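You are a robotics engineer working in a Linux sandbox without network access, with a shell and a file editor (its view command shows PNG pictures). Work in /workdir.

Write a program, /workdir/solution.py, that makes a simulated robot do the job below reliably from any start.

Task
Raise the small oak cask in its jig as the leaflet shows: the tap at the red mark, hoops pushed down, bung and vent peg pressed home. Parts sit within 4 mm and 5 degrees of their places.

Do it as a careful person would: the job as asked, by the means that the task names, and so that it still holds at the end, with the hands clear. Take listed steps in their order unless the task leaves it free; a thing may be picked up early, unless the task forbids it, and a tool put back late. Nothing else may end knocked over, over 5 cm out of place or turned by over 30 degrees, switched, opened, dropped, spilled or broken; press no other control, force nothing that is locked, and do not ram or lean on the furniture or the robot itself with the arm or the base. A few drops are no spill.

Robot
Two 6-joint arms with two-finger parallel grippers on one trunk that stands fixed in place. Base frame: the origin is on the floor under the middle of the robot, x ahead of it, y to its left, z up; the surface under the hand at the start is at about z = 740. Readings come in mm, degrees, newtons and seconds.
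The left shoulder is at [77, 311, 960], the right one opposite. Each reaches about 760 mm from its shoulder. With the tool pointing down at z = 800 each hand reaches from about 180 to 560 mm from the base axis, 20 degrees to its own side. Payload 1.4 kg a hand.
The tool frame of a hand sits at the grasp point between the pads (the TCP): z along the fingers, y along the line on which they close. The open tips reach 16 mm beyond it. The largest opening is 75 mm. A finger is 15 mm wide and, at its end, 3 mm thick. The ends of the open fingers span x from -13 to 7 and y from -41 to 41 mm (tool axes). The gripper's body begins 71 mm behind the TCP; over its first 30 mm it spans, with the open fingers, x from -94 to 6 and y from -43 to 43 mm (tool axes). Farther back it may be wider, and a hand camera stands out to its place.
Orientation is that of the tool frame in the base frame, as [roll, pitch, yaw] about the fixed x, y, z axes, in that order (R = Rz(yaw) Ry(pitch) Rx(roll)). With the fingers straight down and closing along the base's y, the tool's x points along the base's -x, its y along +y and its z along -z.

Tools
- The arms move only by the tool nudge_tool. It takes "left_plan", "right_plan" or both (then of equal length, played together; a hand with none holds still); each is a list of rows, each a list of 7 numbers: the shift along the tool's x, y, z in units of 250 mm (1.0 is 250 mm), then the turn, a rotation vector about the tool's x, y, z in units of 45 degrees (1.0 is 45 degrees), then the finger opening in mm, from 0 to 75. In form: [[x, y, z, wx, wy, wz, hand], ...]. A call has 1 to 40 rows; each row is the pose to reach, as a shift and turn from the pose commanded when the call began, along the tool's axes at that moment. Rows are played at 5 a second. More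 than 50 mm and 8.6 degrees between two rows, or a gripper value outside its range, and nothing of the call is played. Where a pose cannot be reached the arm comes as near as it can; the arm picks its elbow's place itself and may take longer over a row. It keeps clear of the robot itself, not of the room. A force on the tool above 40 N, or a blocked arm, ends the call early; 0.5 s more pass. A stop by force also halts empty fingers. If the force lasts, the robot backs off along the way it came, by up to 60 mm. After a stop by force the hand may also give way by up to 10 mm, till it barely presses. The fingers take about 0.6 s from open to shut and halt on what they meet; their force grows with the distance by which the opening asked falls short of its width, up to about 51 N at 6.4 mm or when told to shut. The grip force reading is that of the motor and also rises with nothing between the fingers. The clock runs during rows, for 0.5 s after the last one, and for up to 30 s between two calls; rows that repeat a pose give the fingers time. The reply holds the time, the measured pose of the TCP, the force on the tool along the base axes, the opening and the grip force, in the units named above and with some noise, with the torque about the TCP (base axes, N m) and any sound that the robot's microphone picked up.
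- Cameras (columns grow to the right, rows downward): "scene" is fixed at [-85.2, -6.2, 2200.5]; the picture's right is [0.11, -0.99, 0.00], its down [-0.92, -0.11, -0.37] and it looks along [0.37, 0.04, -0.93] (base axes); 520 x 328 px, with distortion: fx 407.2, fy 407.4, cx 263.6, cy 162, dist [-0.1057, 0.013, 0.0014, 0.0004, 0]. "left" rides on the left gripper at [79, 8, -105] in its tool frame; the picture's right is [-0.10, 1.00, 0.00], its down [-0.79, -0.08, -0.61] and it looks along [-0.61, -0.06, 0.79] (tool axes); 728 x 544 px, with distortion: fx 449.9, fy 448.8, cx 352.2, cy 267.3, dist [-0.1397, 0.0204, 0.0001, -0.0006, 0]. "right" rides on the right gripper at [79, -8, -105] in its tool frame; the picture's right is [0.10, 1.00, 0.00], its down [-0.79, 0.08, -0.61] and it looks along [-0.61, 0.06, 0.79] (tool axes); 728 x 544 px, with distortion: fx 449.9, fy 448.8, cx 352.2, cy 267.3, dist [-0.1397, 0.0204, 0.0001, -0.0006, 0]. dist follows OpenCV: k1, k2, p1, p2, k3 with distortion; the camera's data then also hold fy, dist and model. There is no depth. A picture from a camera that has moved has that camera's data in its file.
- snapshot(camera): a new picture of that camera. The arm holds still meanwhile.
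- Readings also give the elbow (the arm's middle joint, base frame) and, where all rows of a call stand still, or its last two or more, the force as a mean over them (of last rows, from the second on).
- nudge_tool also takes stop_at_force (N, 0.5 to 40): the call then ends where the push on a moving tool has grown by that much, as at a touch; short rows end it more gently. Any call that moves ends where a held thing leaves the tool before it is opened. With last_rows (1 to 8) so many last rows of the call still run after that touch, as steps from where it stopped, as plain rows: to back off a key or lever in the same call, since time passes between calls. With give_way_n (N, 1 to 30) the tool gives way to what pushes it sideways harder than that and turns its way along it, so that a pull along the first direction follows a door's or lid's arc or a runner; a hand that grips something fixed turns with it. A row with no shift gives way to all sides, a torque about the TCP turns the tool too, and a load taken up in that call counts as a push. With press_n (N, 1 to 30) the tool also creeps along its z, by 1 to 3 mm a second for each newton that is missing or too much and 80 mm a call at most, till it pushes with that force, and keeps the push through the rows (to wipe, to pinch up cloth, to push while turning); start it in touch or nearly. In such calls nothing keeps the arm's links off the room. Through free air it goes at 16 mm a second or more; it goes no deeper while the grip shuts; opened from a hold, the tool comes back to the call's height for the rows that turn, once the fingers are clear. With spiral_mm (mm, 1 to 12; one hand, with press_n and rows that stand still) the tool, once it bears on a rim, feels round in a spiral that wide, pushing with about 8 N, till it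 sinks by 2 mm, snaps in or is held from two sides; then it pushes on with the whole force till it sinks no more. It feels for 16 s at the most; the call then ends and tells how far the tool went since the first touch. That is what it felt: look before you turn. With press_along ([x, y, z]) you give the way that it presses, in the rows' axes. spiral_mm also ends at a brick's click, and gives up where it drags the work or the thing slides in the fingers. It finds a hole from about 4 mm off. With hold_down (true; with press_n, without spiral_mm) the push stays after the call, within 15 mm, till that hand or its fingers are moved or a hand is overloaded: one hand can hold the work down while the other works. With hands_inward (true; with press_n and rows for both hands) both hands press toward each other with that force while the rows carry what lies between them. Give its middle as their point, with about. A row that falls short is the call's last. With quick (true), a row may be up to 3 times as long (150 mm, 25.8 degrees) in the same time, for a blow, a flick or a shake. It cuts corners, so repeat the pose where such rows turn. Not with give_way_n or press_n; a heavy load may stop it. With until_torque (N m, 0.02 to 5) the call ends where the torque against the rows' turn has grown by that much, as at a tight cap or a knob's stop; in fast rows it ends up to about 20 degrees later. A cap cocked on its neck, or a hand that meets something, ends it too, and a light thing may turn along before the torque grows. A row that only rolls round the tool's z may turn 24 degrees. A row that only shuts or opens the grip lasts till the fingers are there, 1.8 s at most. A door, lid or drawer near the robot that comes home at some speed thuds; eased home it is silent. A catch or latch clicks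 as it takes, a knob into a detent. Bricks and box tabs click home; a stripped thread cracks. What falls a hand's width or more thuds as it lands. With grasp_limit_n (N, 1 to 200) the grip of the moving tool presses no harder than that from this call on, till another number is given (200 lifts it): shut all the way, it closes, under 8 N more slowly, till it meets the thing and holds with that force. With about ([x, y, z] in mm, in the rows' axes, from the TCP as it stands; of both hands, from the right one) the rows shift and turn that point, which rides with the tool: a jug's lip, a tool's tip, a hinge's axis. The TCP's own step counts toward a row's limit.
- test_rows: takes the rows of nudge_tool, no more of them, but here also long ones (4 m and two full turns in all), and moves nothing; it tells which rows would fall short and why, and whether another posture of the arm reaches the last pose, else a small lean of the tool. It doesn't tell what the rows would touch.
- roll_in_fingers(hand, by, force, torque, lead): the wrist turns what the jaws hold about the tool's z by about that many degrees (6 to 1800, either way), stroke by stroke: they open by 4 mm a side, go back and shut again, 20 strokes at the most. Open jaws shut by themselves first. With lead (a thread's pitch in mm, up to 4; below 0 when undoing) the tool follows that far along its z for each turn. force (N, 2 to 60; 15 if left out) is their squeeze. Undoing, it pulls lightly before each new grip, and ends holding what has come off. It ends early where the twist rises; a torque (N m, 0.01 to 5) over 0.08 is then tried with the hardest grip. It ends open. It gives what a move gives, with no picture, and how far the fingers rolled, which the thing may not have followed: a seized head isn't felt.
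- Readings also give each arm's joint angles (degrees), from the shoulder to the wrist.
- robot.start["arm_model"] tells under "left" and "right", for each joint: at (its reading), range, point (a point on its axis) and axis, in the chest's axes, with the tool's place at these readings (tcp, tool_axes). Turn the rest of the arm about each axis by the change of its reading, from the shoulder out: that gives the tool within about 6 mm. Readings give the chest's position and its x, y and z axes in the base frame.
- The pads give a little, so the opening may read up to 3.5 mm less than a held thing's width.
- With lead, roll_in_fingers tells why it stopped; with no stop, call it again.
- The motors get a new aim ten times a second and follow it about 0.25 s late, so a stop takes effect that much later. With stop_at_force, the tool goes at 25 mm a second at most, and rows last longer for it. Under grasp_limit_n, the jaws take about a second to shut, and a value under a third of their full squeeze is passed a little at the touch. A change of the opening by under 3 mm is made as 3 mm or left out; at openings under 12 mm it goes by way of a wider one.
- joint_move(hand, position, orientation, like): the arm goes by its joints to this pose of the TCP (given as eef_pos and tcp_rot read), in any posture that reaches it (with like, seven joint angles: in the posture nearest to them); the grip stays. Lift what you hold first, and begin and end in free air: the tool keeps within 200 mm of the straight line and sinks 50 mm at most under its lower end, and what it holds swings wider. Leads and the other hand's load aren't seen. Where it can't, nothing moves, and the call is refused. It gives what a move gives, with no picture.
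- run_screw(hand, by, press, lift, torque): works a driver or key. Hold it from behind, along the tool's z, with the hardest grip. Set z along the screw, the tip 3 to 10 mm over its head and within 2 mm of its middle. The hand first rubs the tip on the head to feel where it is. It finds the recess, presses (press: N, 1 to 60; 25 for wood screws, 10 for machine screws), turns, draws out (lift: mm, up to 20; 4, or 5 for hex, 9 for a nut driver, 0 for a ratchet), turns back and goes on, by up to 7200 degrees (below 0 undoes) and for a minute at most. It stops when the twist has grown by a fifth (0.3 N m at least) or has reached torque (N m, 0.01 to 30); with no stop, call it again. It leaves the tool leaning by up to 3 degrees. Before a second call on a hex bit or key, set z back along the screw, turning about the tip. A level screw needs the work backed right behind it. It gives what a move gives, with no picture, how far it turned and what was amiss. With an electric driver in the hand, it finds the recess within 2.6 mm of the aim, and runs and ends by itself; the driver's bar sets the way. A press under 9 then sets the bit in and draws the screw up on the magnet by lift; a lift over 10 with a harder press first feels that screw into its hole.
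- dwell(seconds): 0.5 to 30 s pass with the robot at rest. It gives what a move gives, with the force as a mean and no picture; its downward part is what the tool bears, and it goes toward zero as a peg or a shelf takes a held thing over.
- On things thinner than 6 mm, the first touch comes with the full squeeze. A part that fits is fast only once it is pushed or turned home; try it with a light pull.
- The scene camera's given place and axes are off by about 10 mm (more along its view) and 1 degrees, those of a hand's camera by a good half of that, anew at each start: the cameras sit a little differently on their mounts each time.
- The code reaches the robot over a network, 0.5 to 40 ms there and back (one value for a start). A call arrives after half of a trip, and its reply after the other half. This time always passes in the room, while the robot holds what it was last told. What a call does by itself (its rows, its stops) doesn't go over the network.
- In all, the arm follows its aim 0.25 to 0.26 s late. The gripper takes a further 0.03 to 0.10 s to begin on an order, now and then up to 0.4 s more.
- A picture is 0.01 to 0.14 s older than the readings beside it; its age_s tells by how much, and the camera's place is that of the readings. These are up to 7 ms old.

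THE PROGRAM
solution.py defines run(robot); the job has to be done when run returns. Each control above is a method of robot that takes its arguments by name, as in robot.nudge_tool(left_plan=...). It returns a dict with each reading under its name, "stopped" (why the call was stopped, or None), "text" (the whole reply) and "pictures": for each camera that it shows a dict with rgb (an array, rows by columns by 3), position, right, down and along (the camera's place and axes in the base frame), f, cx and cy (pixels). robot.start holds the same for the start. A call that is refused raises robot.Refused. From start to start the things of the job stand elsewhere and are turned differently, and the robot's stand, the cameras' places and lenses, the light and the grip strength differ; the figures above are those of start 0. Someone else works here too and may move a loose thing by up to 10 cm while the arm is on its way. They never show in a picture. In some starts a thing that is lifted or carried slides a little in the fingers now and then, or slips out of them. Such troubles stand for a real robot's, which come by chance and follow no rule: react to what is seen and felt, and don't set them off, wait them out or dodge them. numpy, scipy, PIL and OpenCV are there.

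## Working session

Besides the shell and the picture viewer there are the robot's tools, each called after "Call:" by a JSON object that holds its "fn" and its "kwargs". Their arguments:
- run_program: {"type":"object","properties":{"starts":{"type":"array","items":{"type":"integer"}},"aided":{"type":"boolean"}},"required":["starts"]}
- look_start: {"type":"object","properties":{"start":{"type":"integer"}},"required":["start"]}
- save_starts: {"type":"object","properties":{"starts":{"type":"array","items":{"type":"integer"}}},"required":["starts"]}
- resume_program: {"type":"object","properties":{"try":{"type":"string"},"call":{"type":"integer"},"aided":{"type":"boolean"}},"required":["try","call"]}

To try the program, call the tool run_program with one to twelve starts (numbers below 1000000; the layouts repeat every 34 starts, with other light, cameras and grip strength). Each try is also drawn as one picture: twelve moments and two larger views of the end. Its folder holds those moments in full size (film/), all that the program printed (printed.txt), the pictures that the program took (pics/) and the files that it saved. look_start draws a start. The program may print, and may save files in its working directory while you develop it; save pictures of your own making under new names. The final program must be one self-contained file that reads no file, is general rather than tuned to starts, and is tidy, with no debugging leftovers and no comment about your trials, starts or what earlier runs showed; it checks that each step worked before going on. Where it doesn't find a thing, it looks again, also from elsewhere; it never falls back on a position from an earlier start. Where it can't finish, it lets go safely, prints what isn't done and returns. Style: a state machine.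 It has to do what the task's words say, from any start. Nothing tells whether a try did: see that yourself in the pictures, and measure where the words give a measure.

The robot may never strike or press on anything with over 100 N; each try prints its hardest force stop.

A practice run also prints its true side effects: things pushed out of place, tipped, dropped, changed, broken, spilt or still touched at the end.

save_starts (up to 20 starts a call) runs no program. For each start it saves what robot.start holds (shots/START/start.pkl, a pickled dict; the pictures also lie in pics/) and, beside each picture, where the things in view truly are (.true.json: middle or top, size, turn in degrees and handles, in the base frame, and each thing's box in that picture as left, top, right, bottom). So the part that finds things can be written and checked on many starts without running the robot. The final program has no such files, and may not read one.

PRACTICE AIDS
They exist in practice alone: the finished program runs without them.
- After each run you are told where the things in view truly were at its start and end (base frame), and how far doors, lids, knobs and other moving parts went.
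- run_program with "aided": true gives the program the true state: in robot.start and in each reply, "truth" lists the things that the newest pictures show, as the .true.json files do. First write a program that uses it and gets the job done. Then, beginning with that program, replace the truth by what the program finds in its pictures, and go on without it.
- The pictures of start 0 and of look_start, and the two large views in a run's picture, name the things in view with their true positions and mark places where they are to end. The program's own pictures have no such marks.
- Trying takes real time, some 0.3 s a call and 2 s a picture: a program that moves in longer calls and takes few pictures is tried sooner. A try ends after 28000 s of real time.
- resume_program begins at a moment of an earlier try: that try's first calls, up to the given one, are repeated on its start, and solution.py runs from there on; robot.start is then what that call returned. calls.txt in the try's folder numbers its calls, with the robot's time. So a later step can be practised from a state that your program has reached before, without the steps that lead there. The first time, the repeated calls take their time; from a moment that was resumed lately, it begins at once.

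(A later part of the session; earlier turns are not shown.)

```bash
cd /workdir/dev; cat src/70_grasp.py src/75_plan.py src/80_handle.py
```

```text
# ---------------------------------------------------------------- choosing grasps

class Pinch:
    """The ways to pinch a part: at spots on its top whose y is the closing line, leaning about that line.

    With a skew the fingers come down turned by so many degrees, and their squeeze turns the part square to them.
    """

    def __init__(self, spots, width, depth, clearance, lift, skews=(0,), cost=0.0):
        self.width, self.depth, self.lift, self.skews = width, depth, lift, skews
        skew, flip, lean = grid(skews, [0, 180], np.arange(-20, 71, 5))
        ahead = 3.5 * np.clip(lean / 30, -1, 1)
        tools = (shift(0, 0, (5.1 - np.abs(ahead)) * np.abs(np.sin(np.radians(lean))) - depth)
                 @ turn(2, flip) @ DOWN @ turn(1, -lean) @ shift(-1.2 - ahead, 0, -15.8))
        spots = spots.reshape(-1, 1, 4, 4)
        self.poses, self.holds = [(spots @ each).reshape(-1, 4, 4) for each in (turn(2, skew) @ tools, tools)]
        self.costs = np.resize((lean / 35) ** 2 + (skew / 35) ** 2, len(self.poses)) + cost
        self.opening = width + 2 * clearance


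AROUND = turn(2, np.arange(0, 360, 10))
PINCHES = {
    IRON: Pinch(AROUND @ shift(0, 63.7, 20), 2, 11, 11, 30),
    COPPER: Pinch(AROUND @ shift(0, 68.5, 16), 2, 10, 11, 30),
    BOTTOM: Pinch(shift([-26, -13, 0, 13, 26], 0, 22), 16, 13, 10, 30),
    HEAD: Pinch(AROUND[:18] @ shift(0, 0, 21), 37.5, 12, 10, 30),
    BUNG: Pinch(AROUND[:18] @ shift(0, 0, 28), 29, 10, 9, 30),
    PEG: Pinch(AROUND[:18] @ shift(0, 0, 36.5), 12, 13, 9, 30),
}
TURNING = Pinch(shift([-15, 0, 15], 0, 22), 16, 12.5, 29.5, 30, np.arange(-60, 61, 10))
BY_FACES = Pinch(shift(57.6, 0, 150) @ turn(2, 90), 9.6, 20.5, 10, 36)
BY_SIDES = Pinch(shift(59.3, 0, 150), 38, 16, 8, 34, cost=1.0)
BY_TIP = Pinch(shift(59.3, 0, 150), 38, 10, 8, 34, cost=5.0)
STAVE_PINCHES = BY_FACES, BY_SIDES, BY_TIP
RELEASE = 8.0


def raised(T, lift):
    """A pose moved up by a height, or along a vector."""
    return shift(*(lift if np.ndim(lift) else lift * UP)) @ T


def strain(arm, tools, lift):
    """Postures for tool poses and for the same poses lifted, and a cost that grows toward the joints' limits."""
    q, room = arm.calibration.solve(np.stack([tools, raised(tools, lift)]))
    room = np.minimum(room, (q[..., 2] - 12) / 3).min(0)
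    return q, np.where(room > 3.5, 7 / np.maximum(room, 1), np.inf)


def nearness(gap, least):
    return np.where(gap > least, 2 / np.maximum(gap, 0.5), np.inf)


def rate(arm, tools, width, lift, skip=(), least=1.5):
    """What each tool pose costs an arm that comes from above; endless where it cannot be taken."""
    q, cost = strain(arm, tools, lift)
    able = np.isfinite(cost)
    if able.any():
        with arm.unbiased():
            gap = arm.gaps(q[:, able], width, (*skip, arm.cell.other(arm)), loaded=False).min(0)
        cost[able] += nearness(gap, least)
    return cost


def cheapest(arm, body, pinch, holds, costs, targets):
    """The least total cost over holds and targets, with the index of each."""
    tools = targets[:, None] @ holds
    bound = strain(arm, tools, pinch.lift)[1] + costs
    order = np.argsort(bound, axis=None)[:np.isfinite(bound).sum()]
    for first in range(0, len(order), 200):
        target, hold = np.unravel_index(order[first:first + 200], bound.shape)
        total = costs[hold] + rate(arm, tools[target, hold], pinch.width + RELEASE, pinch.lift, [body], 0.3)
        if np.isfinite(total).any():
            return total.min(), hold[total.argmin()], target[total.argmin()]
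    return np.inf, None, None


def grasp_costs(arm, body, pinch):
    """What each way of pinching a body costs; the fingers may touch the body itself."""
    return rate(arm, body.pose @ pinch.poses, pinch.opening, pinch.lift, [body] * (body.shape in (BOTTOM, HEAD))) + pinch.costs


def plan_move(cell, body, pinch, targets):
    """The cheapest arm, grasp and target for moving a body; None if there is none."""
    moves = []
    for arm in cell.arms.values():
        costs = grasp_costs(arm, body, pinch)
        able = np.flatnonzero(np.isfinite(costs))
        cost, hold, target = cheapest(arm, body, pinch, pinch.holds[able], costs[able], targets)
        if np.isfinite(cost):
            moves.append(SimpleNamespace(arm=arm, body=body, pinch=pinch, grasp=pinch.poses[able[hold]],
                                         hold=pinch.holds[able[hold]], target=targets[target], cost=cost))
    return min(moves, key=lambda move: move.cost, default=None)


def plan_turn(cell, body, targets):
    """The cheapest skewed squeeze after which the bottom can be moved to a target; None if there is none."""
    moves = []
    for arm in cell.arms.values():
        costs = grasp_costs(arm, body, TURNING).reshape(3, len(TURNING.skews), -1)
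        for j, skew in enumerate(TURNING.skews):
            i, k = np.unravel_index(costs[:, j].argmin(), costs[:, j].shape)
            if skew and np.isfinite(costs[i, j, k]):
                index = np.ravel_multi_index((i, j, k), costs.shape)
                grasp, hold = TURNING.poses[index], TURNING.holds[index]
                with cell.without(body):
                    later = plan_move(cell, Body(body.name, BOTTOM, body.pose @ grasp @ inv(hold)), PINCHES[BOTTOM], targets)
                if later:
                    moves.append(SimpleNamespace(arm=arm, body=body, pinch=TURNING, grasp=grasp, hold=hold,
                                                 cost=costs[i, j, k] + 2 * later.cost))
    return min(moves, key=lambda move: move.cost, default=None)


# ---------------------------------------------------------------- the order of the staves

SLOTS = shift(0, 0, 15) @ turn(2, 180 + 36 * np.arange(10))
FOOT = np.array([57.6, 0.0, 0.0])


def approach(before, after):
    """From where, in a slot's frame, a stave comes in past the neighbours that are there."""
    return np.array([(4, 9, 22)[int(before) + int(after)], 8 * (int(before) - int(after)), 30.0])


def slot_of(cell, stave):
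    """The slot in which a stave stands, or None."""
    jig = cell.bodies["jig"]
    if stave.stand is not jig or stave not in cell.staves():
        return None
    return int(norm(apply(jig.pose @ SLOTS, [FOOT])[:, 0] - apply(stave.pose, FOOT)).argmin())


def way_in(cell, slot):
    filled = [slot_of(cell, stave) for stave in cell.staves()]
    return approach((slot - 1) % 10 in filled, (slot + 1) % 10 in filled)


class StavePlanner:
    """Finds in which order, and by which arm and grasp, the staves can be brought to their slots.

    Places are the ten slots and the spots of the staves outside. The cask is taken apart in thought, by a
    beam search; a slot out of direct reach is served by way of a free one, where the grasp is changed.
    """

    def __init__(self, cell):
        standing = {slot_of(cell, stave): stave for stave in cell.staves()}
        slots = cell.bodies["jig"].pose @ SLOTS
        self.places = [standing.get(k) or Body("slot", STAVE, slots[k]) for k in range(10)]
        self.places += [stave for stave in cell.staves() if stave not in self.places]
        self.now = np.array([place.name != "slot" for place in self.places])
        self.ways = [(arm, pinch, k) for arm in cell.arms.values() for pinch in STAVE_PINCHES for k in range(len(pinch.poses))]
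        with cell.without(*self.places):
            tables = [self.tables(arm, pinch) for arm in cell.arms.values() for pinch in STAVE_PINCHES]
        self.take, self.put, self.close, self.take_past, self.put_past = map(np.concatenate, zip(*tables))

    def tables(self, arm, pinch):
        """Costs by grasp and place: of taking, putting and closing a gap, and of doing so past each other place."""
        count = len(self.places)
        take, put, close = np.full((3, len(pinch.poses), count), np.inf)
        past = np.zeros((2, len(pinch.poses), count, count))
        for k, place in enumerate(self.places):
            tools, slot = place.pose @ pinch.poses, k < 10
            lift = place.pose[:3, :3] @ approach(0, 0) if slot else pinch.lift * UP
            take[:, k] = rate(arm, tools, pinch.opening, lift) + pinch.costs
            if slot:
                put[:, k] = take[:, k] - pinch.costs
                close[:, k] = strain(arm, tools, place.pose[:3, :3] @ approach(1, 1))[1] + 3
            able = np.isfinite(take[:, k])
            for table, width, least in zip(past, (pinch.opening, pinch.width + RELEASE), (1.5, 0.3)) if able.any() else ():
                with arm.unbiased():
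                    points, radii = arm.spheres(strain(arm, tools[able], lift)[0], width)
                for j, other in enumerate(self.places):
                    if norm(other.pose[:2, 3] - place.pose[:2, 3]) < 350 and (j != k or pinch is not BY_FACES):
                        local = apply(inv(other.pose), points)
                        gap = other.shape.distance(local.reshape(-1, 3), np.resize(radii, local.size // 3))
                        table[able, k, j] = nearness(gap.reshape(local.shape[:-1]).min((0, 2)), least)
        own = np.diagonal(past, axis1=2, axis2=3).copy()
        past[:, :, range(count), range(count)] = 0
        return take + own[0], put + own[1], close, past[0], past[1]

    def undo(self, state, movable, sources):
        """The moves that can have led to a state of the places, each as (cost, way, from, to)."""
        ends, moves = np.flatnonzero(state[:10] & movable[:10]), []
        starts = np.flatnonzero(~state & sources)
        if len(ends) and len(starts):
            closing = state[(ends - 1) % 10] & state[(ends + 1) % 10]
            put = self.put[:, ends] + self.put_past[:, ends][..., state].max(-1) + np.where(closing, self.close[:, ends], 0)
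            beside = np.where(state, self.take_past[:, starts], 0)
            for i, end in enumerate(ends):
                cost = put[:, i:i + 1] + self.take[:, starts] + np.delete(beside, end, -1).max(-1) + 4
                moves += [(least, way, start, end) for least, way, start in zip(cost.min(0), cost.argmin(0), starts)
                          if np.isfinite(least)]
        return moves

    def first_move(self):
        """The first move of the best plan: for the tap stave until it stands at the mark, then for all the rest."""
        tap = np.array([place.shape is TAP_STAVE for place in self.places])
        slot = np.arange(len(tap)) < 10
        if tap[0]:
            fixed, goal = tap, slot
        else:
            fixed = self.now & ~tap
            goal = fixed | (np.arange(len(tap)) == 0)
        beam, known, best = [(0.0, goal, None)], {goal.tobytes()}, (np.inf, None)
        for _ in range((self.now & ~fixed & ~slot).sum() + 7):
            found = {}
            for spent, state, _ in beam:
                for cost, *move in self.undo(state, ~fixed, (slot | self.now) & ~fixed):
                    earlier = state.copy()
                    earlier[move[1:]] = True, False
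                    key = earlier.tobytes()
                    if (earlier == self.now).all():
                        best = min(best, (spent + cost, move), key=lambda pair: pair[0])
                    elif key not in known and spent + cost < found.get(key, best)[0]:
                        found[key] = spent + cost, earlier, move
            beam = sorted(found.values(), key=lambda item: item[0] + 12 * (self.now & ~item[1]).sum())[:150]
            known.update(state.tobytes() for _, state, _ in beam)
        if best[1] is None:
            raise Trouble("the staves cannot all be brought to their slots")
        way, start, end = best[1]
        arm, pinch, k = self.ways[way]
        return SimpleNamespace(arm=arm, body=self.places[start], pinch=pinch, grasp=pinch.poses[k], hold=pinch.holds[k],
                               slot=int(end), cost=best[0])


# ---------------------------------------------------------------- handling

def footing(cell):
    """The jig and what lies at the foot of the cask, as marks for the cameras."""
    return [body for body in cell.group(cell.bodies["jig"]) if body.pose[2, 3] < TABLE + 40 and body not in cell.staves()]


def observe(cell, arms, anchors, things, doubt=3.0):
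    """Looks with some arms. Corrects their poses against the anchors, and fits things (body, sigma, pivot)."""
    views = [cell.look(arm) for arm in arms]
    bodies = [body for body, _, _ in things]
    target = apply(things[0][0].pose, things[0][2][:3, 3]) if things else anchors[0].pose[:3, 3]

    def camera(view, riders=()):
        return Loose(view, doubt * np.array([1, 1, 0.6, 0.16, 0.16, 0.16]), inv(view.pose) @ shift(*target), riders)

    for arm, view in zip(arms, views) if anchors else ():
        loose = camera(view, [arm.held] if arm.held else [])
        fit([view], anchors, cell.scene, [loose], [loose])
    loose = [Loose(*thing) for thing in things]
    cameras = [camera(view) for view in views if anchors]
    results = fit(views, list(dict.fromkeys(anchors + bodies)), cell.scene, loose + cameras, loose)
    for arm, view in zip(arms, views):
        arm.local = view.pose @ inv(arm.calibration.tool(view.q) @ arm.calibration.mount())
    for arm in cell.arms.values():
        if arm.held in bodies:
            arm.take(arm.held)
        arm.carry()
    return SimpleNamespace(views=views, fits=results, doubt=[np.sqrt(np.diag(each.covariance)) for each in loose])


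def go(cell, arm, posture, opening=None):
    """Travels to a posture; the other arm is parked first if it is in the way."""
    other = cell.other(arm)
    arm.local = np.eye(4)
    if apart(arm.spheres(posture[None]), other.spheres(other.q))[0] < 45:
        cell.park(other)
    try:
        arm.travel(posture, opening=opening)
    except NoWay:
        cell.park(other)
        arm.travel(posture, opening=opening)


def watch(cell, arm, points, skip, planned, elevation=(15, 60)):
    """Brings an arm's camera to where it sees the points, clear of the postures planned for the other arm."""
    other, middle = cell.other(arm), points.mean(0)
    arm.local = np.eye(4)
    options = np.r_[[arm.q], cell.viewpoints(arm, middle, (180, 300), elevation, 12000, 170)]
    for posture in planned:
        options = options[apart(arm.spheres(options), other.spheres(posture)) > 45]
    options = options[arm.gaps(options) > 18] if len(options) else options
    if not len(options):
        raise Trouble(f"the {arm.hand} arm finds no place to watch from")
    away = norm((arm.tool(options) @ arm.calibration.mount())[:, :3, 3] - middle)
    merit = 8 * cell.visible(arm, options, points, skip).mean(1) - away / 100 - norm((options - arm.q) * arm.LEVER) / 700
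    merit += 0.4 * (options == arm.q).all(1)
    for posture in options[np.argsort(-merit)[:4]]:
        try:
            return None if (posture == arm.q).all() else arm.travel(posture, opening=75)
        except NoWay:
            continue
    raise Trouble(f"the {arm.hand} arm cannot get to a place to watch from")


def reach_for(cell, move):
    """Brings the open fingers round a part, looking at it twice on the way."""
    arm, body, pinch = move.arm, move.body, move.pinch
    spot = shift(*apply(move.grasp, [0, 0, 10]))
    anchors = footing(cell) if body.stand is cell.bodies["jig"] else cell.group(body.stand)
    go(cell, arm, arm.calibration.solve(raised(body.pose @ move.grasp, pinch.lift))[0], pinch.opening)
    for height, doubt in ((pinch.depth + 5, 4.0), (0, 1.5)):
        sigma = [1.5, 1.5, 0.3, 0.6, 0.6, 1] if anchors else doubt * np.array([1, 1, 0.6, 0.16, 0.16, 0.5])
        if observe(cell, [arm], anchors, [(body, sigma, spot)], doubt).fits[body].overall < 0.42:
            raise Lost(body, f"the {body.name} is not where it was")
        arm.settle(raised(body.pose @ move.grasp, height), 1.5 + height / 8, (0, 0, 12), 2 if height else 3)


def pick(cell, move):
    """Takes a part and lifts it clear."""
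    arm, body, pinch = move.arm, move.body, move.pinch
    slot = slot_of(cell, body)
    away = pinch.lift * UP if slot is None else body.pose[:3, :3] @ way_in(cell, slot)
    reach_for(cell, move)
    arm.shut(pinch.width)
    if not 0.55 * pinch.width < arm.width < pinch.width + 4:
        let_go(arm, pinch)
        raise Lost(body, f"the fingers have missed the {body.name}")
    body.pose, body.stand = arm.tool() @ inv(move.hold), None
    arm.take(body)
    arm.ease(raised(arm.tool(), 24), fade=0)
    arm.slide(raised(arm.tool(), away - 24 * UP))


def square_up(cell, move):
    """Turns the bottom where it lies, by closing the fingers askew on its bar."""
    arm, body = move.arm, move.body
    reach_for(cell, move)
    arm.shut(16, 17.0)
    turned = arm.tool() @ inv(move.hold)
    body.pose = on_table(*turned[:2, 3], heading(turned[:, 0]), body.pose[2, 3] - TABLE)
    arm.set_opening(40)
    arm.slide(raised(arm.tool(), 30))
    if observe(cell, [arm], [], [(body, [6, 6, 1, 0.3, 0.3, 6], np.eye(4))]).fits[body].overall < 0.5:
        raise Lost(body, "the bottom has not turned as meant")


def bring(cell, arm, pinch, targets):
    """Carries the held part to above the best of its targets, and returns that one."""
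    index = cheapest(arm, arm.held, pinch, inv(arm.grip)[None], np.zeros(1), targets)[2]
    if index is None:
        raise Trouble(f"the {arm.held.name} cannot be set down as it is held")
    go(cell, arm, arm.calibration.solve(raised(targets[index], pinch.lift) @ inv(arm.grip))[0])
    return targets[index]


def steer(arm, target, point=(0, 0, 0), within=1.0, tries=3):
    """Moves the held part through free air to a pose, with most care for one of its points."""
    arm.settle(target @ inv(arm.grip), within, apply(arm.grip, point), tries)


def guide(arm, stations, step=2.0, fade=4):
    """Moves the held part through poses that may lie a little beyond what it touches."""
    arm.ease(stations @ inv(arm.grip), step, np.zeros(3), fade=fade)


def press(arm, target, force, point=(0, 0, 0), fade=6):
    """Moves the held part to a pose, and then pushes it down at one of its points."""
    arm.ease(target @ inv(arm.grip), 2.5, -force * UP, apply(arm.grip, point), fade)


def let_go(arm, pinch):
    """Opens the fingers a little and lifts them off."""
    arm.take(None)
    arm.ease(arm.tool(), fade=4, tremor=1.2)
    arm.set_opening(pinch.width + RELEASE)
    arm.ease(raised(arm.tool(), pinch.depth + 4), fade=0, tremor=1.5)
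    arm.slide(raised(arm.tool(), pinch.lift - pinch.depth - 4))
```

```bash
cd /workdir/dev; cat src/85_steps.py dbg.py exp6.py exp7.py t13.py fake.py world.py
```

```text
# ---------------------------------------------------------------- putting parts in place

def offset(target, body, point=(0, 0, 0)):
    """How far a point of a body is from where a target pose has it, in the target's axes."""
    return apply(inv(target) @ body.pose, point) - point


def lay_in_jig(cell, arm, pinch, targets):
    """Sets the held hoop or bottom down in the jig."""
    body, anchors = arm.held, footing(cell)
    loose = [(body, [2.5, 2.5, 1.5, 2, 2, 2 * (body.shape is BOTTOM)], np.eye(4))]
    target = bring(cell, arm, pinch, targets)
    for _ in range(3):
        for height in (17, 12):
            observe(cell, [arm], anchors, loose)
            steer(arm, raised(target, height), within=height / 12)
        press(arm, raised(target, -1), 2.5)
        observe(cell, [arm], anchors, loose)
        if abs(offset(target, body)[2]) < 2.5 and tilt(body.pose) < 2.5:
            break
        arm.ease(raised(arm.tool(), 17))
    let_go(arm, pinch)
    observe(cell, [arm], anchors, loose)
    body.stand = cell.bodies["jig"]


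def stand_in_slot(cell, arm, pinch, slot):
    """Sets the held stave in a slot, while the other arm watches.

    Its foot is put on the hoop, slid inward against the bottom's edge and so let down into the groove.
    """
    stave, other, anchors = arm.held, cell.other(arm), footing(cell)
    target, way = cell.bodies["jig"].pose @ SLOTS[slot], way_in(cell, slot)

    def look(doubt):
        observe(cell, [other], anchors, [(stave, doubt * np.array([1, 1, 1, 0.4, 0.4, 0.6]), shift(58, 0, 60))])
        return offset(target, stave, FOOT)

    planned, room = arm.calibration.solve(target @ shift(*np.array([way * [1.7, 1.5, 1], way, [0, 0, 0]]).T) @ inv(arm.grip))
    first = 0 if room[0] > 8 and arm.gaps(planned[:1], skip=[other])[0] > 6 else 1
    go(cell, arm, planned[first])
    marks = np.r_[apply(stave.pose, [(62, y, z) for y in (-17, 17) for z in (0, 5, 60, 120)]),
                  apply(target, [(66, y, 22) for y in (-25, 0, 25)])]
    watch(cell, other, marks, [stave], planned[first:])
    look(3.0)
    if way[0] > 5:
        steer(arm, target @ shift(way[0], 0.6 * way[1], 28), FOOT, 2.0, 2)
        look(1.5)
    for _ in range(3):
        steer(arm, target @ shift(4.5, 0, 27), FOOT, 1.5, 2)
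        if norm(look(1.2)[:2] - [4.5, 0]) < 2.2:
            break
    guide(arm, target @ shift([4.5, -4, -2], 0, [17.5, 16, -4]), 1.7)
    miss = look(1.5)
    for _ in range(4):
        if miss[2] > 2.5 and abs(miss[1]) < 2.5:
            press(arm, target @ shift(min(miss[0], 0) - 1, 0, miss[2]), 4, FOOT)
        elif abs(miss[1]) > 1.3:
            guide(arm, target @ shift(-1, -0.7 * miss[1], np.array([4, -2, -5]) + miss[2] * np.array([1, 1, 0.3])))
        else:
            break
        miss = look(1.2)
    if miss[2] > 3.5 or abs(miss[1]) > 3.5:
        arm.ease(target @ shift([miss[0], way[0]], [miss[1], way[1]], 30) @ inv(arm.grip))
        raise Trouble(f"the {stave.name} has not gone into the groove")
    let_go(arm, pinch)
    stave.stand = cell.bodies["jig"]
    look(2.0)
# ---- practice only
import pickle as _pk, time as _tm, sys as _sys, traceback as _tb
np.set_printoptions(precision=1,suppress=True,linewidth=200)
DBG=SimpleNamespace(snaps=0,calls=0,fits=[],truth={},t0=_tm.time(),clock=0,log=[])
SHAPES={k:v for k,v in list(globals().items()) if isinstance(v,Shape)}
_LOG=open('log.txt','w')
def P(*a):
    print('[%d %ds %ds]'%(DBG.calls,DBG.clock,_tm.process_time()),*[('%.2f'%x if isinstance(x,(float,np.floating)) else x) for x in a],file=_LOG,flush=True)
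class Rec:
    def __init__(s,r): s._r=r; s.start=r.start; s.Refused=r.Refused; [p.__setitem__('id','000_'+c) for c,p in (r.start.get('pictures') or {}).items()]; DBG.truth=r.start.get('truth',[])
    def __getattr__(s,n):
        f=getattr(s._r,n)
        def g(**k):
            r=f(**k); DBG.calls+=1; DBG.clock=r.get('clock',DBG.clock)
            for c,p in (r.get('pictures') or {}).items(): p['id']='%03d_%s'%(DBG.calls,c); p['k']=DBG.snaps; DBG.snaps+=1
            if r.get('truth'): DBG.truth=r['truth']
            if r.get('stopped') or any(w in r['text'] for w in ('short','sound','heard','reach','click','thud')): P('REPLY',n,r.get('stopped'),[l for l in r['text'].split('\n') if not l.startswith(('left_','right_','chest','clock'))])
            if 'clock' in r and 'left_eef_pos' in r: DBG.last=r
            return r
        return g
_vinit=View.__init__
def _vi(s,picture,at,hand=None):
    _vinit(s,picture,at,hand); s.meta={k:v for k,v in picture.items() if k!='rgb'}
View.__init__=_vi
def _sh(sh):
    for k,v in SHAPES.items():
        if v is sh: return k
    return ('raw',sh.planes,sh.kinds,sh.tubes,sh.edges,sh.corners)
_fit=fit
def fit(views,bodies,scene,loose,coarse=()):
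    ids={}; B=[]
    def ref(b):
        if b not in ids: ids[b]=len(B); B.append([b,b.pose.copy()])
        return ids[b]
    rec=dict(call=DBG.calls,by=_sys._getframe(1).f_code.co_name,views=[(v.meta,v.pose.copy(),v.hand,[ref(b) for b in scene(v)]) for v in views],bodies=[ref(b) for b in bodies])
    key=lambda t:('v',views.index(t)) if isinstance(t,View) else ('b',ref(t))
    rec['loose']=[([key(t) for t in l.seats if not isinstance(t,View) or t in views],l.sigma,l.frame,l in coarse) for l in loose]
    r=_fit(views,bodies,scene,loose,coarse)
    rec['B']=[(b.name,_sh(b.shape),p,b.pose.copy()) for b,p in B]; rec['after']=[v.pose.copy() for v in views]; rec['res']=[vars(r[b]) for b in bodies]
    DBG.fits.append(rec)
    if rec['by'] not in QUIET: P(' fit#%d'%(len(DBG.fits)-1),rec['by'],[v.meta['id'] for v in views][:3],' '.join('%s %.2f/%.2f/%d'%(b.name,r[b].share,r[b].faint,r[b].count) for b in bodies if r[b].count),*[l.state*l.sigma for l in loose[:4]])
    return r
QUIET={'sight_fingers','sight_jig','refine'}
def guarded(f):
    def run(robot):
        try: f(Rec(robot))
        except BaseException as e: _tb.print_exc(file=_LOG); _LOG.flush(); print('CRASH',repr(e))
        _pk.dump((DBG.fits,DBG.log),open('fits.pkl','wb'))
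    return run
import io as _io, glob as _gl
def _glob_ids():
    G={k:v for k,v in globals().items() if isinstance(v,(Shape,Pinch,type)) and not k.startswith('_') and getattr(v,'__module__',None)==Shape.__module__}
    G.update({'PIN%d'%i:p for i,p in enumerate(PINCHES.values())}); return G
def ckpt(tag,obj,robot):
    G={id(v):k for k,v in _glob_ids().items()}
    class K(_pk.Pickler):
        def persistent_id(s,o): return 'ROBOT' if o is robot else G.get(id(o))
    f=_io.BytesIO(); K(f).dump(obj)
    key=(round(DBG.last['clock'],1),tuple(np.round(DBG.last['left_eef_pos'],1)),tuple(np.round(DBG.last['right_eef_pos'],1)))
    _pk.dump((key,DBG.calls,f.getvalue()),open('ckpt_%04d.pkl'%DBG.calls,'wb')); P('CKPT',tag)
def restore(robot):
    st=robot.start
    if not st.get('clock'): return None
    G=_glob_ids(); best=None
    for f in _gl.glob('/workdir/runs/*/ckpt_*.pkl'):
        key,calls,data=_pk.load(open(f,'rb')); d=abs(key[0]-st['clock'])/20+norm(np.subtract(key[1],st['left_eef_pos']))+norm(np.subtract(key[2],st['right_eef_pos']))
        if best is None or d<best[0]: best=(d,f,calls,data)
    class U(_pk.Unpickler):
        def persistent_load(s,k): return robot if k=='ROBOT' else G[k]
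    DBG.calls=best[2]; DBG.last=st; P('RESUME',best[1],best[0]); return U(_io.BytesIO(best[3])).load()
def truth(name,near=None):
    T=[t for t in DBG.truth if name in t['name']]
    return T if near is None else min(T,key=lambda t:norm(np.subtract(t['centre'],near)),default=None)
def ut(T): return untwist(T)

def _wrap(name,after):
    f=globals()[name]
    def g(*a,**k):
        r=f(*a,**k); after(r,*a,**k); return r
    globals()[name]=g
_off=offset
def offset(target,body,point=(0,0,0)):
    r=_off(target,body,point); P('  offset',body.name,r,ut(inv(target)@body.pose)[3:]); return r
_wrap('press',lambda r,arm,target,force,point=(0,0,0),*a,**k: P('  press',force,'->',_off(target,arm.held,point),ut(inv(target)@arm.held.pose)[3:],'F',target[:3,:3].T@arm.force,'w',arm.width))
_wrap('steer',lambda r,arm,target,point=(0,0,0),*a,**k: P('  steer',_off(target,arm.held,point),'sag',np.round(arm.sag,2).tolist()))
_wrap('guide',lambda r,arm,st,*a,**k: P('  guide',_off(st[-1],arm.held,FOOT),'w',arm.width))
_wrap('reach_for',lambda r,cell,m: P('  reached',m.body.name,m.arm.hand,'lean %d'%np.degrees(np.arccos(-m.grasp[2,2])).round(),'skew %d'%untwist(m.grasp@inv(m.hold))[5].round(),'err',apply(m.arm.tool(),[0,0,12])-apply(m.body.pose@m.grasp,[0,0,12])))
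_wrap('pick',lambda r,cell,m: P('  picked',m.body.name,m.arm.hand,'w',m.arm.width,'q',m.arm.q))
_wrap('watch',lambda r,cell,arm,points,*a,**k: P('  watch from',(arm.tool()@arm.calibration.mount())[:3,3]-points.mean(0)))
_ease=Arm.ease
def _e(s,T,step=4.0,force=None,point=(0,0,0),fade=8,tremor=1.8):
    q0=s.q.copy(); _ease(s,T,step,force,point,fade,tremor)
    if fade>=8 and force is None: DBG.log.append(('sag',s.hand,s.q.copy(),s.command-s.q,s.held and s.held.name,s.held and s.grip.copy(),s.force.copy(),q0))
Arm.ease=_e
_play=Arm.play
def _p(s,Q):
    A=np.r_[[s.q],Q]; lead=s.lead(Q[-1]).copy(); _play(s,Q); DBG.log.append(('play',s.hand,A[-4:],s.q.copy(),lead,s.held and s.held.name))
Arm.play=_p
def hoops(cell):
    a,b=cell.bodies['first iron hoop'],cell.bodies['second iron hoop']
    if a.pose[1,3]>b.pose[1,3]: a.pose,b.pose=b.pose,a.pose
def mark(tag,cell,robot): cell.note(robot.dwell(seconds=0.5)); ckpt(tag,cell,robot)
@guarded
def run(robot):
    cell=restore(robot)
    if cell is None:
        cell=Cell(robot); survey(cell); hoops(cell); mark('surveyed',cell,robot)
        for b in cell.bodies.values():
            if 'stave' not in b.name: P(b.name,ut(b.pose))
    jig=cell.bodies['jig']
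    for n,TG in (('first iron hoop',jig.pose@shift(0,0,15)@AROUND),('bottom',jig.pose@shift(0,0,29)@turn(2,[90,-90]))):
        b=cell.bodies[n]
        if b.stand is jig: continue
        for k in range(4):
            m=plan_move(cell,b,PINCHES[b.shape],TG)
            if m: break
            square_up(cell,plan_turn(cell,b,TG)); P('TURNED',ut(b.pose),truth('bottom'))
        pick(cell,m)
        if n=='bottom': observe(cell,[m.arm],[],[(b,[2,2,2,3,3,5],np.eye(4))])
        lay_in_jig(cell,m.arm,m.pinch,TG); P('LAID',n,offset(TG[0],b)); mark(n,cell,robot)
    while any(s.stand is not jig for s in cell.staves()):
        m=StavePlanner(cell).first_move(); P('MOVE',m.body.name,slot_of(cell,m.body),'->',m.slot,m.arm.hand,STAVE_PINCHES.index(m.pinch),'lean',np.degrees(np.arccos(-m.grasp[2,2])))
        for k in range(3):
            keep=m.body.pose.copy(),m.body.stand
            try: pick(cell,m); break
            except Lost as e:
                P('LOST',e,truth('stave',apply(keep[0],[62,0,75]))); m.body.pose,m.body.stand=keep; m.arm.set_opening(m.pinch.opening); m.arm.slide(raised(m.arm.tool(),25))
                if k==2: raise
        for k in range(3):
            try: stand_in_slot(cell,m.arm,m.pinch,m.slot); break
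            except Trouble as e:
                P('TROUBLE',e)
                if k==2 or m.arm.held is None: raise
        P('TRUTH',truth('stave',apply(m.body.pose,[62,0,75]))); mark('stave',cell,robot)
    for a in cell.arms.values(): cell.park(a)
    mark('all',cell,robot)
def fingertips(arm,points,skip=(),leans=np.arange(0,61,10)):
    az,lean,roll=grid(heading(points[0]-arm.kinematics.base)+np.arange(-60,61,15),leans,np.arange(-90,91,30))
    R=turn(2,az)@DOWN@turn(1,-lean)@turn(2,roll)
    corners=apply(R,[(x,y,15.8) for x in (-3.9,6.3) for y in (-1.6,1.6)]); w=np.exp(-corners[...,2]+corners[...,2].min(1,keepdims=True)); tip=(corners*w[...,None]).sum(1)/w.sum(1)[:,None]
    tools=shift(*points.T)[:,None]@shift(*-tip.T)@R
    cost=sum(rate(arm,t,0,25,skip) for t in tools)/len(tools)+(lean/35)**2
    k=cost.argmin(); P('tips',az[k],lean[k],roll[k],cost[k]); return tools[:,k],R[k,:3,:3].T@tip[k]
@guarded
def run(robot):
    cell=restore(robot); b=cell.bodies['bottom']; arm=cell.arms['left']
    for force,length in ((2.0,30),(4.0,30)):
        side=np.sign(apply(inv(b.pose),arm.kinematics.base)[1]); p=apply(b.pose,[0,32*side,8.3]); pts=np.array([p,p+[0,length,0]])
        tools,tip=fingertips(arm,pts,[b])
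        go(cell,arm,arm.calibration.solve(raised(tools[0],25))[0],50); P('T0',truth('bottom'))
        observe(cell,[arm],[],[(b,[4,4,4,.7,.7,2],np.eye(4))]); P('seen',ut(b.pose)); d=apply(b.pose,[0,32*side,8.3])-p; tools=shift(*d)@tools
        arm.set_opening(0); arm.settle(raised(tools[0],6),2,tip)
        arm.ease(raised(tools[0],-2),2.0,-force*UP,tip,fade=2); P('down',apply(arm.tool(),tip)-apply(tools[0],tip),arm.force); cell.look(arm)
        way=arm.straight(shift(-3,length+8,0)@arm.tool(),2.0); arm.send(way-arm.q+arm.command+1.2*arm.FRICTION*((-1)**np.arange(len(way)))[:,None]*[1,1,-1,1,1,1]); P('end',apply(arm.tool(),tip)-apply(tools[0],tip),arm.force); cell.look(arm); P('T1',truth('bottom'))
        arm.ease(raised(arm.tool(),25),fade=0); arm.set_opening(50)
        observe(cell,[arm],[],[(b,[15,15,2,.7,.7,10],np.eye(4))]); P('seen',ut(b.pose)); P('T2',truth('bottom'))
from off import *
import off
r=Run('019_start14')
import io
def load(run,n):
    G={k:v for k,v in vars(sys.modules['core']).items()}
    class U(pickle.Unpickler):
        def persistent_load(s,k): return SimpleNamespace(start=None) if k=='ROBOT' else (list(PINCHES.values())[int(k[3:])] if k.startswith('PIN') else G[k])
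        def find_class(s,m,n): return G[n] if m=='<run_path>' else super().find_class(m,n)
    return U(io.BytesIO(pickle.load(open(f'/workdir/runs/{run}/ckpt_{n:04d}.pkl','rb'))[2])).load()
cell=load('019_start14',165); arm=cell.arms['left']
q=[e[2] for e in r.log if e[0]=='sag' and e[4]=='bottom'][3]
p,rad=arm.spheres(q,16)
for b in cell.bodies.values():
    d=b.shape.distance(apply(inv(b.pose),p),rad)
    if d.min()<25: k=d.argmin(); print(b.name,d.min().round(1),k,len(rad),apply(inv(arm.tool(q)),p[k]),rad[k], apply(inv(arm.tool(q)),apply(b.pose,[58,0,150])))
print(arm.kinematics.wrist,arm.kinematics.links)
"""dry run: a robot that follows its commands exactly; no pictures"""
import world as W, core, sys, numpy as np, time
from core import *
G=core.__dict__
class Fake:
    def __init__(s,cell): s.cell=cell; s.clock=0; s.start=cell.robot.start
def send(self,commands,opening=None,**o):
    if opening is not None: self.opening=float(np.clip(opening,0,75))
    self.command=np.array(commands[-1]); self.q=self.command-self.sag; self.cell.robot.clock+=0.5+0.2*len(commands)
    self.width=self.opening if self.opening>1 else getattr(self,'expect',0); self.carry()
Arm.shut=lambda s,w,o=0:s.send([s.command]*5,o)
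Arm.send=send; Arm.deflection=lambda s,f,p,q:np.zeros(6)
from collections import defaultdict
def observe(cell,arms,anchors,things,doubt=3):
    cell.robot.clock+=1.2
    return SimpleNamespace(views=[],fits=defaultdict(lambda:SimpleNamespace(share=1,faint=1,overall=1,count=50)))
G['observe']=observe
_pick=G['pick']
def pick(cell,m): m.arm.expect=m.pinch.width; _pick(cell,m)
G['pick']=pick
def world(i):
    cell=W.world(i); cell.robot=Fake(cell)
    for a in cell.arms.values(): a.command=a.q.copy()
    for o,n in (('iron 1','first iron hoop'),('iron 2','second iron hoop'),('copper','copper hoop')):
        cell.bodies[n]=cell.bodies.pop(o); cell.bodies[n].name=n
    for n in ('bung','peg'): cell.bodies[n].stand=cell.bodies['tray']
    return cell
if __name__=='__main__':
  for i in map(int,sys.argv[1:]):
    cell=world(i); jig=cell.bodies['jig']; B=cell.bodies; t=time.time(); out=[]
    B['first iron hoop'].pose=jig.pose@shift(0,0,15); B['bottom'].pose=jig.pose@shift(0,0,29)@turn(2,90); B['bottom'].stand=B['first iron hoop'].stand=jig
    try:
        while any(s.stand is not jig for s in cell.staves()):
            m=StavePlanner(cell).first_move(); out.append('%s%s%d>%d'%(m.arm.hand[0],'fst'[STAVE_PINCHES.index(m.pinch)],np.degrees(np.arccos(-m.grasp[2,2])).round(),m.slot))
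            pick(cell,m); stand_in_slot(cell,m.arm,m.pinch,m.slot)
    except Trouble as e: out.append('FAIL '+str(e))
    print(i,' '.join(out),round(cell.robot.clock),round(time.time()-t),flush=True)
from core import *
from lay import layout
JIGS=pickle.load(open('/workdir/dev/jigs.pkl','rb'))
def world(i):
    T=layout(i); cell=Cell(SimpleNamespace(start=pickle.load(open(f'/workdir/shots/{i}/start.pkl','rb'))))
    g=lambda n:[t for t in T if t['name']==n]
    j=JIGS[i][:2] if i not in (3,12) else (485,85)
    cell.add('jig',JIG,on_table(*j)); cell.fences.remove(cell.unseen)
    for k,t in enumerate(sorted(g('iron hoop'),key=lambda t:t['centre'][1])): cell.add('iron %d'%(k+1),IRON,on_table(*t['centre'][:2]))
    for n,m,s in (('copper','copper hoop',COPPER),('bottom','cask bottom',BOTTOM),('head','cask head',HEAD)):
        t=g(m)[0]; cell.add(n,s,on_table(*t['centre'][:2],t['yaw']))
    t=g('rubber bung')[0]; tr=cell.add('tray',TRAY,on_table(*t['centre'][:2],t['yaw']+90,7)@inv(TRAY_SEATS['bung']))
    cell.add('bung',BUNG,tr.pose@TRAY_SEATS['bung']); cell.add('peg',PEG,tr.pose@TRAY_SEATS['peg'])
    L=[t for t in g('oak stave') if t['centre'][1]>150]; R=[t for t in g('oak stave') if t['centre'][1]<150]
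    for n,S in (('rack 1',R),('rack 2',L)):
        yaw=S[0]['yaw']; c=np.mean([t['centre'][:2] for t in S],0)
        at=on_table(*c,yaw)@shift(-26*(5-len(S)),-1,0); cell.add(n,RACK,at)
        for k in range(5): cell.add(f'{n} stave {k}',TAP_STAVE if (n,k)==('rack 1',0) else STAVE,at@SOCKETS[k]).stand=cell.bodies[n]
    cell.leaflet.pose=on_table(max(740,j[0]+250),0)@turn(1,12); cell.leaflet.shape=Shape().box(0,200,j[1]-230,j[1]+200,-20,330,'unknown',False)
    for a in cell.arms.values(): a.q=np.array([18.0*(1 if a.hand=='left' else -1),-25,112,55,0,0])
    return cell
def lean(G): return np.degrees(np.arctan2(-G[2,0]*-1,-G[2,2]))
if __name__=='__main__':
  for i in range(34):
    cell=world(i); J=cell.bodies['jig'].pose; B=cell.bodies; out=[]; t=time.time()
    def go(n,targets):
        m=plan_move(cell,B[n],PINCHES[B[n].shape],targets)
        out.append('%s:%s'%(n,'--' if m is None else '%s%d(%.1f)'%(m.arm.hand[0],lean(m.grasp).round(),m.cost))); B[n].pose=targets[0]
    go('iron 1',J@shift(0,0,14)@AROUND); go('bottom',J@shift(0,0,28)@turn(2,[90,-90]))
    for k,s in enumerate(cell.staves()): s.pose=J@shift(0,0,14)@turn(2,36*k)
    go('copper',J@shift(0,0,162)@AROUND); B['copper'].pose=J@shift(0,0,104)
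    go('iron 2',J@shift(0,0,160)@AROUND); B['iron 2'].pose=J@shift(0,0,144)
    go('head',J@shift(0,0,155)@AROUND); go('bung',J@shift(0,0,163)@AROUND); go('peg',J@shift(0,0,178)@AROUND)
    print(i,' '.join(out),round(time.time()-t,1))
```

View /workdir/start0/pics/000_scene.png

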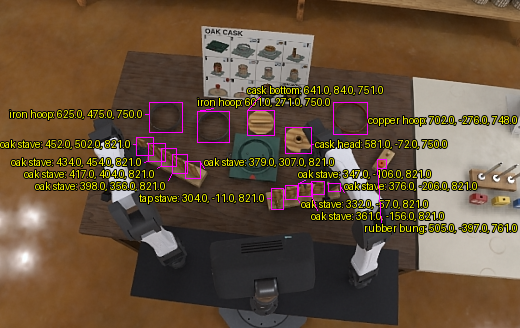

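```bash
cd /workdir; ls runs runs/022_start0 runs/022_start0/film; ls runs/022_start0/pics | tail -20; tail -n 60 runs/022_start0/log.txt | cut -c1-260
```

```text
runs:
002_start1
004_start0
005_start0
006_start0
007_start0
007_start4
008_start0
008_start1
008_start2
009_start0
009_start1
010_start0
011_start0
012_start1
013_start8
014_start0
014_start1
015_start0
015_start1
016_start0
016_start2
016_start5
017_start0
017_start2
017_start5
018_start0
019_start0
019_start14
019_start5
019_start9
020_start9
021_start9
022_start0
022_start1
022_start13
022_start14
022_start2
022_start5
022_start9

runs/022_start0:
calls.txt
ckpt_0061.pkl
ckpt_0088.pkl
ckpt_0132.pkl
ckpt_0172.pkl
ckpt_0203.pkl
film
film.png
fits.pkl
log.txt
pics
printed.txt
solution.py

runs/022_start0/film:
00_0s.png
01_26s.png
02_41s.png
03_76s.png
04_95s.png
05_125s.png
06_156s.png
07_202s.png
08_238s.png
09_301s.png
10_362s.png
11_452s.png
211_left.json
211_left.png
214_left.json
214_left.png
223_right.json
223_right.png
226_right.json
226_right.png
230_right.json
230_right.png
233_right.json
233_right.png
239_right.json
239_right.png
245_left.json
245_left.png
250_left.json
250_left.png
255_left.json
255_left.png
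[171 350s 34s]  fit#89 observe ['171_right'] jig 0.97/0.84/71 first iron hoop 0.79/0.80/50 bottom 0.92/0.84/41 [-0.1  0.  -0.   0.  -0.   0. ]
[171 350s 34s]  fit#90 observe ['171_right'] jig 0.97/0.84/71 first iron hoop 0.78/0.86/51 bottom 0.93/0.83/43 first rack stave 0 0.85/0.61/65 [ 1.1 -0.9 -1.2 -0.   1.2 -1. ] [ 0.  -0.1  0.1 -0.   0.1  0. ]
[171 350s 34s]   offset first rack stave 0 [0.8 0.3 2. ] [-0.2  1.4 -0.9]
[171 350s 34s] TRUTH {'name': 'tap stave', 'centre': [414.0, 93.0, 830.0], 'size': [43.0, 44.0, 150.0], 'yaw': -90.0, 'tilt': 1, 'foot_top_z': [754.0, 905.0]}
[172 352s 34s] CKPT stave
[172 352s 37s] MOVE first rack stave 1 None -> 1 left 0 lean 20.00
[176 367s 37s]  fit#91 observe ['176_left'] first rack 0.97/0.00/58 first rack stave 1 0.92/0.50/43 first rack stave 2 0.79/0.64/14 first rack stave 3 0.78/0.65/11 first rack stave 4 0.82/0.59/22 [-6.4  1.2 -1.2 -0.1  0.8  2.7]
[176 367s 38s]  fit#92 observe ['176_left'] first rack 0.97/0.00/58 first rack stave 1 0.94/0.53/43 first rack stave 2 0.81/0.66/14 first rack stave 3 0.78/0.67/11 first rack stave 4 0.77/0.60/21 [-0.1 -1.5 -0.2  0.1  0.3 -0.4] [-0.3  1.6  0.4 -0.1 -0.1 -0.1]
[179 372s 38s]  fit#93 observe ['179_left'] first rack 0.97/0.00/59 first rack stave 1 0.90/0.50/37 first rack stave 2 0.86/0.61/19 first rack stave 3 0.76/0.70/13 first rack stave 4 0.91/0.67/23 [ 0.3 -0.7 -0.8 -0.1 -0.1  0.2]
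[179 372s 38s]  fit#94 observe ['179_left'] first rack 0.98/0.00/58 first rack stave 1 0.85/0.52/15 first rack stave 2 0.86/0.63/19 first rack stave 3 0.76/0.71/13 first rack stave 4 0.91/0.68/23 [-0.1  1.   0.1 -0.4  0.5  0.7] [ 0.3 -0.5 -0.3 -0.  -0.  -0.1]
[180 377s 38s]   reached first rack stave 1 left lean 20 skew 0 err [-0.2  0.2 -0.3]
[183 382s 38s]   picked first rack stave 1 left w 10.10 q [-51.7  33.1  63.   66.1   7.   22.8]
[185 394s 39s]   watch from [ -51.9 -181.2  158.3]
[187 395s 39s]  fit#95 observe ['187_right'] jig 0.76/0.67/93 first iron hoop 0.72/0.81/36 bottom 0.86/0.82/30 [ 0.7 -1.2 -1.1  0.1 -0.2 -0.2]
[187 395s 39s]  fit#96 observe ['187_right'] jig 0.76/0.67/93 first iron hoop 0.79/0.79/39 bottom 0.91/0.84/28 first rack stave 1 0.82/0.59/59 [-6.2  1.7 -0.9  0.7  4.6 -1.5] [ 0.2 -0.   0.1 -0.   0.1  0. ]
[187 395s 39s]   offset first rack stave 1 [ 5.3 15.4 29. ] [ 0.8  4.5 -1.7]
[188 398s 39s]   steer [ 0.5  0.4 -1. ] sag [0.11, -0.4, 0.26, -0.21, -0.02, 0.08]
[190 400s 39s]  fit#97 observe ['190_right'] jig 0.76/0.68/93 first iron hoop 0.82/0.82/35 bottom 0.89/0.82/30 [-0.2  0.1 -0.3  0.1 -0.1 -0. ]
[190 400s 40s]  fit#98 observe ['190_right'] jig 0.76/0.68/93 first iron hoop 0.82/0.82/35 bottom 0.89/0.82/30 first rack stave 1 0.82/0.70/57 [-0.1 -0.2 -0.4 -0.   0.4  0. ] [-0. -0.  0. -0.  0. -0.]
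[190 400s 40s]   offset first rack stave 1 [ 8.8  5.  26.7] [-0.2  0.5 -0. ]
[191 403s 40s]   steer [-0.2 -1.1 -0.8] sag [0.1, -0.38, 0.17, -0.17, -0.0, 0.09]
[193 404s 40s]  fit#99 observe ['193_right'] jig 0.76/0.70/93 first iron hoop 0.80/0.75/38 bottom 0.91/0.86/32 [ 0.2 -0.1  0.1 -0.   0.  -0. ]
[193 404s 40s]  fit#100 observe ['193_right'] jig 0.77/0.70/93 first iron hoop 0.79/0.75/36 bottom 0.91/0.86/32 first rack stave 1 0.81/0.73/52 [ 0.6  0.8  0.4  0.3 -0.5 -0.2] [ 0.   0.  -0.1  0.1 -0.   0. ]
[193 404s 40s]   offset first rack stave 1 [ 5.8  0.1 26.8] [ 0.2 -0.5 -0.1]
[194 411s 40s]   guide [2.8 0.3 4.6] w 10.10
[196 412s 40s]  fit#101 observe ['196_right'] jig 0.77/0.72/93 first iron hoop 0.77/0.67/36 bottom 0.90/0.80/30 [-0.  -0.2  0.1 -0.   0.   0.1]
[196 412s 41s]  fit#102 observe ['196_right'] jig 0.77/0.72/93 first iron hoop 0.74/0.83/36 bottom 0.90/0.80/29 first rack stave 1 0.79/0.69/45 [ 0.2 -0.2 -0.3 -0.   0.1 -0.3] [ 0. -0. -0.  0.  0.  0.]
[196 412s 41s]   offset first rack stave 1 [0.8 0.  0.6] [ 0.3 -0.1 -0.3]
[202 420s 41s]  fit#103 observe ['202_right'] jig 0.76/0.71/93 first iron hoop 0.80/0.83/35 bottom 0.85/0.84/29 [-0.   0.1 -0.   0.  -0.  -0. ]
[202 420s 41s]  fit#104 observe ['202_right'] jig 0.75/0.71/93 first iron hoop 0.77/0.83/36 bottom 0.85/0.84/30 first rack stave 1 0.80/0.66/54 [ 1.8  1.3  1.  -0.7  1.1 -0.1] [ 0.   0.1 -0.  -0.   0.  -0. ]
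[202 420s 41s]   offset first rack stave 1 [1.4 0.5 1.6] [-0.4  1.  -0.4]
[202 420s 41s] TRUTH {'name': 'oak stave', 'centre': [440.0, 55.0, 830.0], 'size': [43.0, 17.0, 150.0], 'yaw': -53.0, 'tilt': 0, 'foot_top_z': [755.0, 905.0]}
[203 422s 41s] CKPT stave
[203 422s 44s] MOVE first rack stave 2 None -> 2 left 0 lean 25.00
[207 436s 44s]  fit#105 observe ['207_left'] first rack 0.00/0.00/28 first rack stave 2 0.00/0.18/22 first rack stave 3 0.00/0.28/6 first rack stave 4 0.14/0.26/16 [16.8  2.5 -1.6  0.2  1.3  0.8]
[207 436s 44s]  fit#106 observe ['207_left'] first rack 0.00/0.00/39 first rack stave 2 0.00/0.33/13 first rack stave 3 0.00/0.09/5 first rack stave 4 0.15/0.19/12 [-4.5  1.3  0.   0.1  0.7  0.7] [-1.3  3.   1.5 -0.1  0.3  0.9]
[207 436s 44s] LOST the first rack stave 2 is not where it was {'name': 'oak stave', 'centre': [477.0, -69.0, 767.0], 'size': [43.0, 17.0, 150.0], 'yaw': -62.0, 'tilt': 98, 'foot_top_z': [747.0, 787.0]}
[212 442s 45s]  fit#107 observe ['212_left'] first rack 0.05/0.00/36 first rack stave 2 0.00/0.21/26 first rack stave 3 0.00/0.27/16 first rack stave 4 0.23/0.20/27 [-5.5 -3.8  2.7 -0.6  0.4 -1.2]
[212 442s 45s]  fit#108 observe ['212_left'] first rack 0.05/0.00/37 first rack stave 2 0.00/0.19/11 first rack stave 3 0.00/0.21/18 first rack stave 4 0.34/0.09/28 [0.3 0.  0.  0.1 0.1 1.1] [ 0.4 -1.5  1.5 -0.7  0.5 -0.4]
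[212 442s 45s] LOST the first rack stave 2 is not where it was {'name': 'oak stave', 'centre': [477.0, -69.0, 767.0], 'size': [43.0, 17.0, 150.0], 'yaw': -62.0, 'tilt': 98, 'foot_top_z': [747.0, 787.0]}
[217 448s 45s]  fit#109 observe ['217_left'] first rack 0.00/0.00/40 first rack stave 2 0.00/0.23/33 first rack stave 3 0.00/0.22/5 first rack stave 4 0.12/0.17/21 [-17.7   0.2  -2.6   1.1   0.8  -1.7]
[217 448s 46s]  fit#110 observe ['217_left'] first rack 0.00/0.00/40 first rack stave 2 0.02/0.26/32 first rack stave 3 0.00/0.25/6 first rack stave 4 0.18/0.36/17 [ 0.9  1.2  0.   0.1 -0.   0.1] [-0.9  1.   4.4 -0.5  0.7 -1.4]
[217 448s 46s] LOST the first rack stave 2 is not where it was {'name': 'oak stave', 'centre': [477.0, -69.0, 767.0], 'size': [43.0, 17.0, 150.0], 'yaw': -62.0, 'tilt': 98, 'foot_top_z': [747.0, 787.0]}
Traceback (most recent call last):
  File "solution.py", line 1914, in run
    try: f(Rec(robot))
         ~^^^^^^^^^^^^
  File "solution.py", line 1995, in run
    try: pick(cell,m); break
         ~~~~^^^^^^^^
  File "solution.py", line 1947, in g
    r=f(*a,**k); after(r,*a,**k); return r
  File "solution.py", line 1742, in pick
    reach_for(cell, move)
    ~~~~~~~~~^^^^^^^^^^^^
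  File "solution.py", line 1947, in g
    r=f(*a,**k); after(r,*a,**k); return r
  File "solution.py", line 1733, in reach_for
    raise Lost(body, f"the {body.name} is not where it was")
<run_path>.Lost: the first rack stave 2 is not where it was
```

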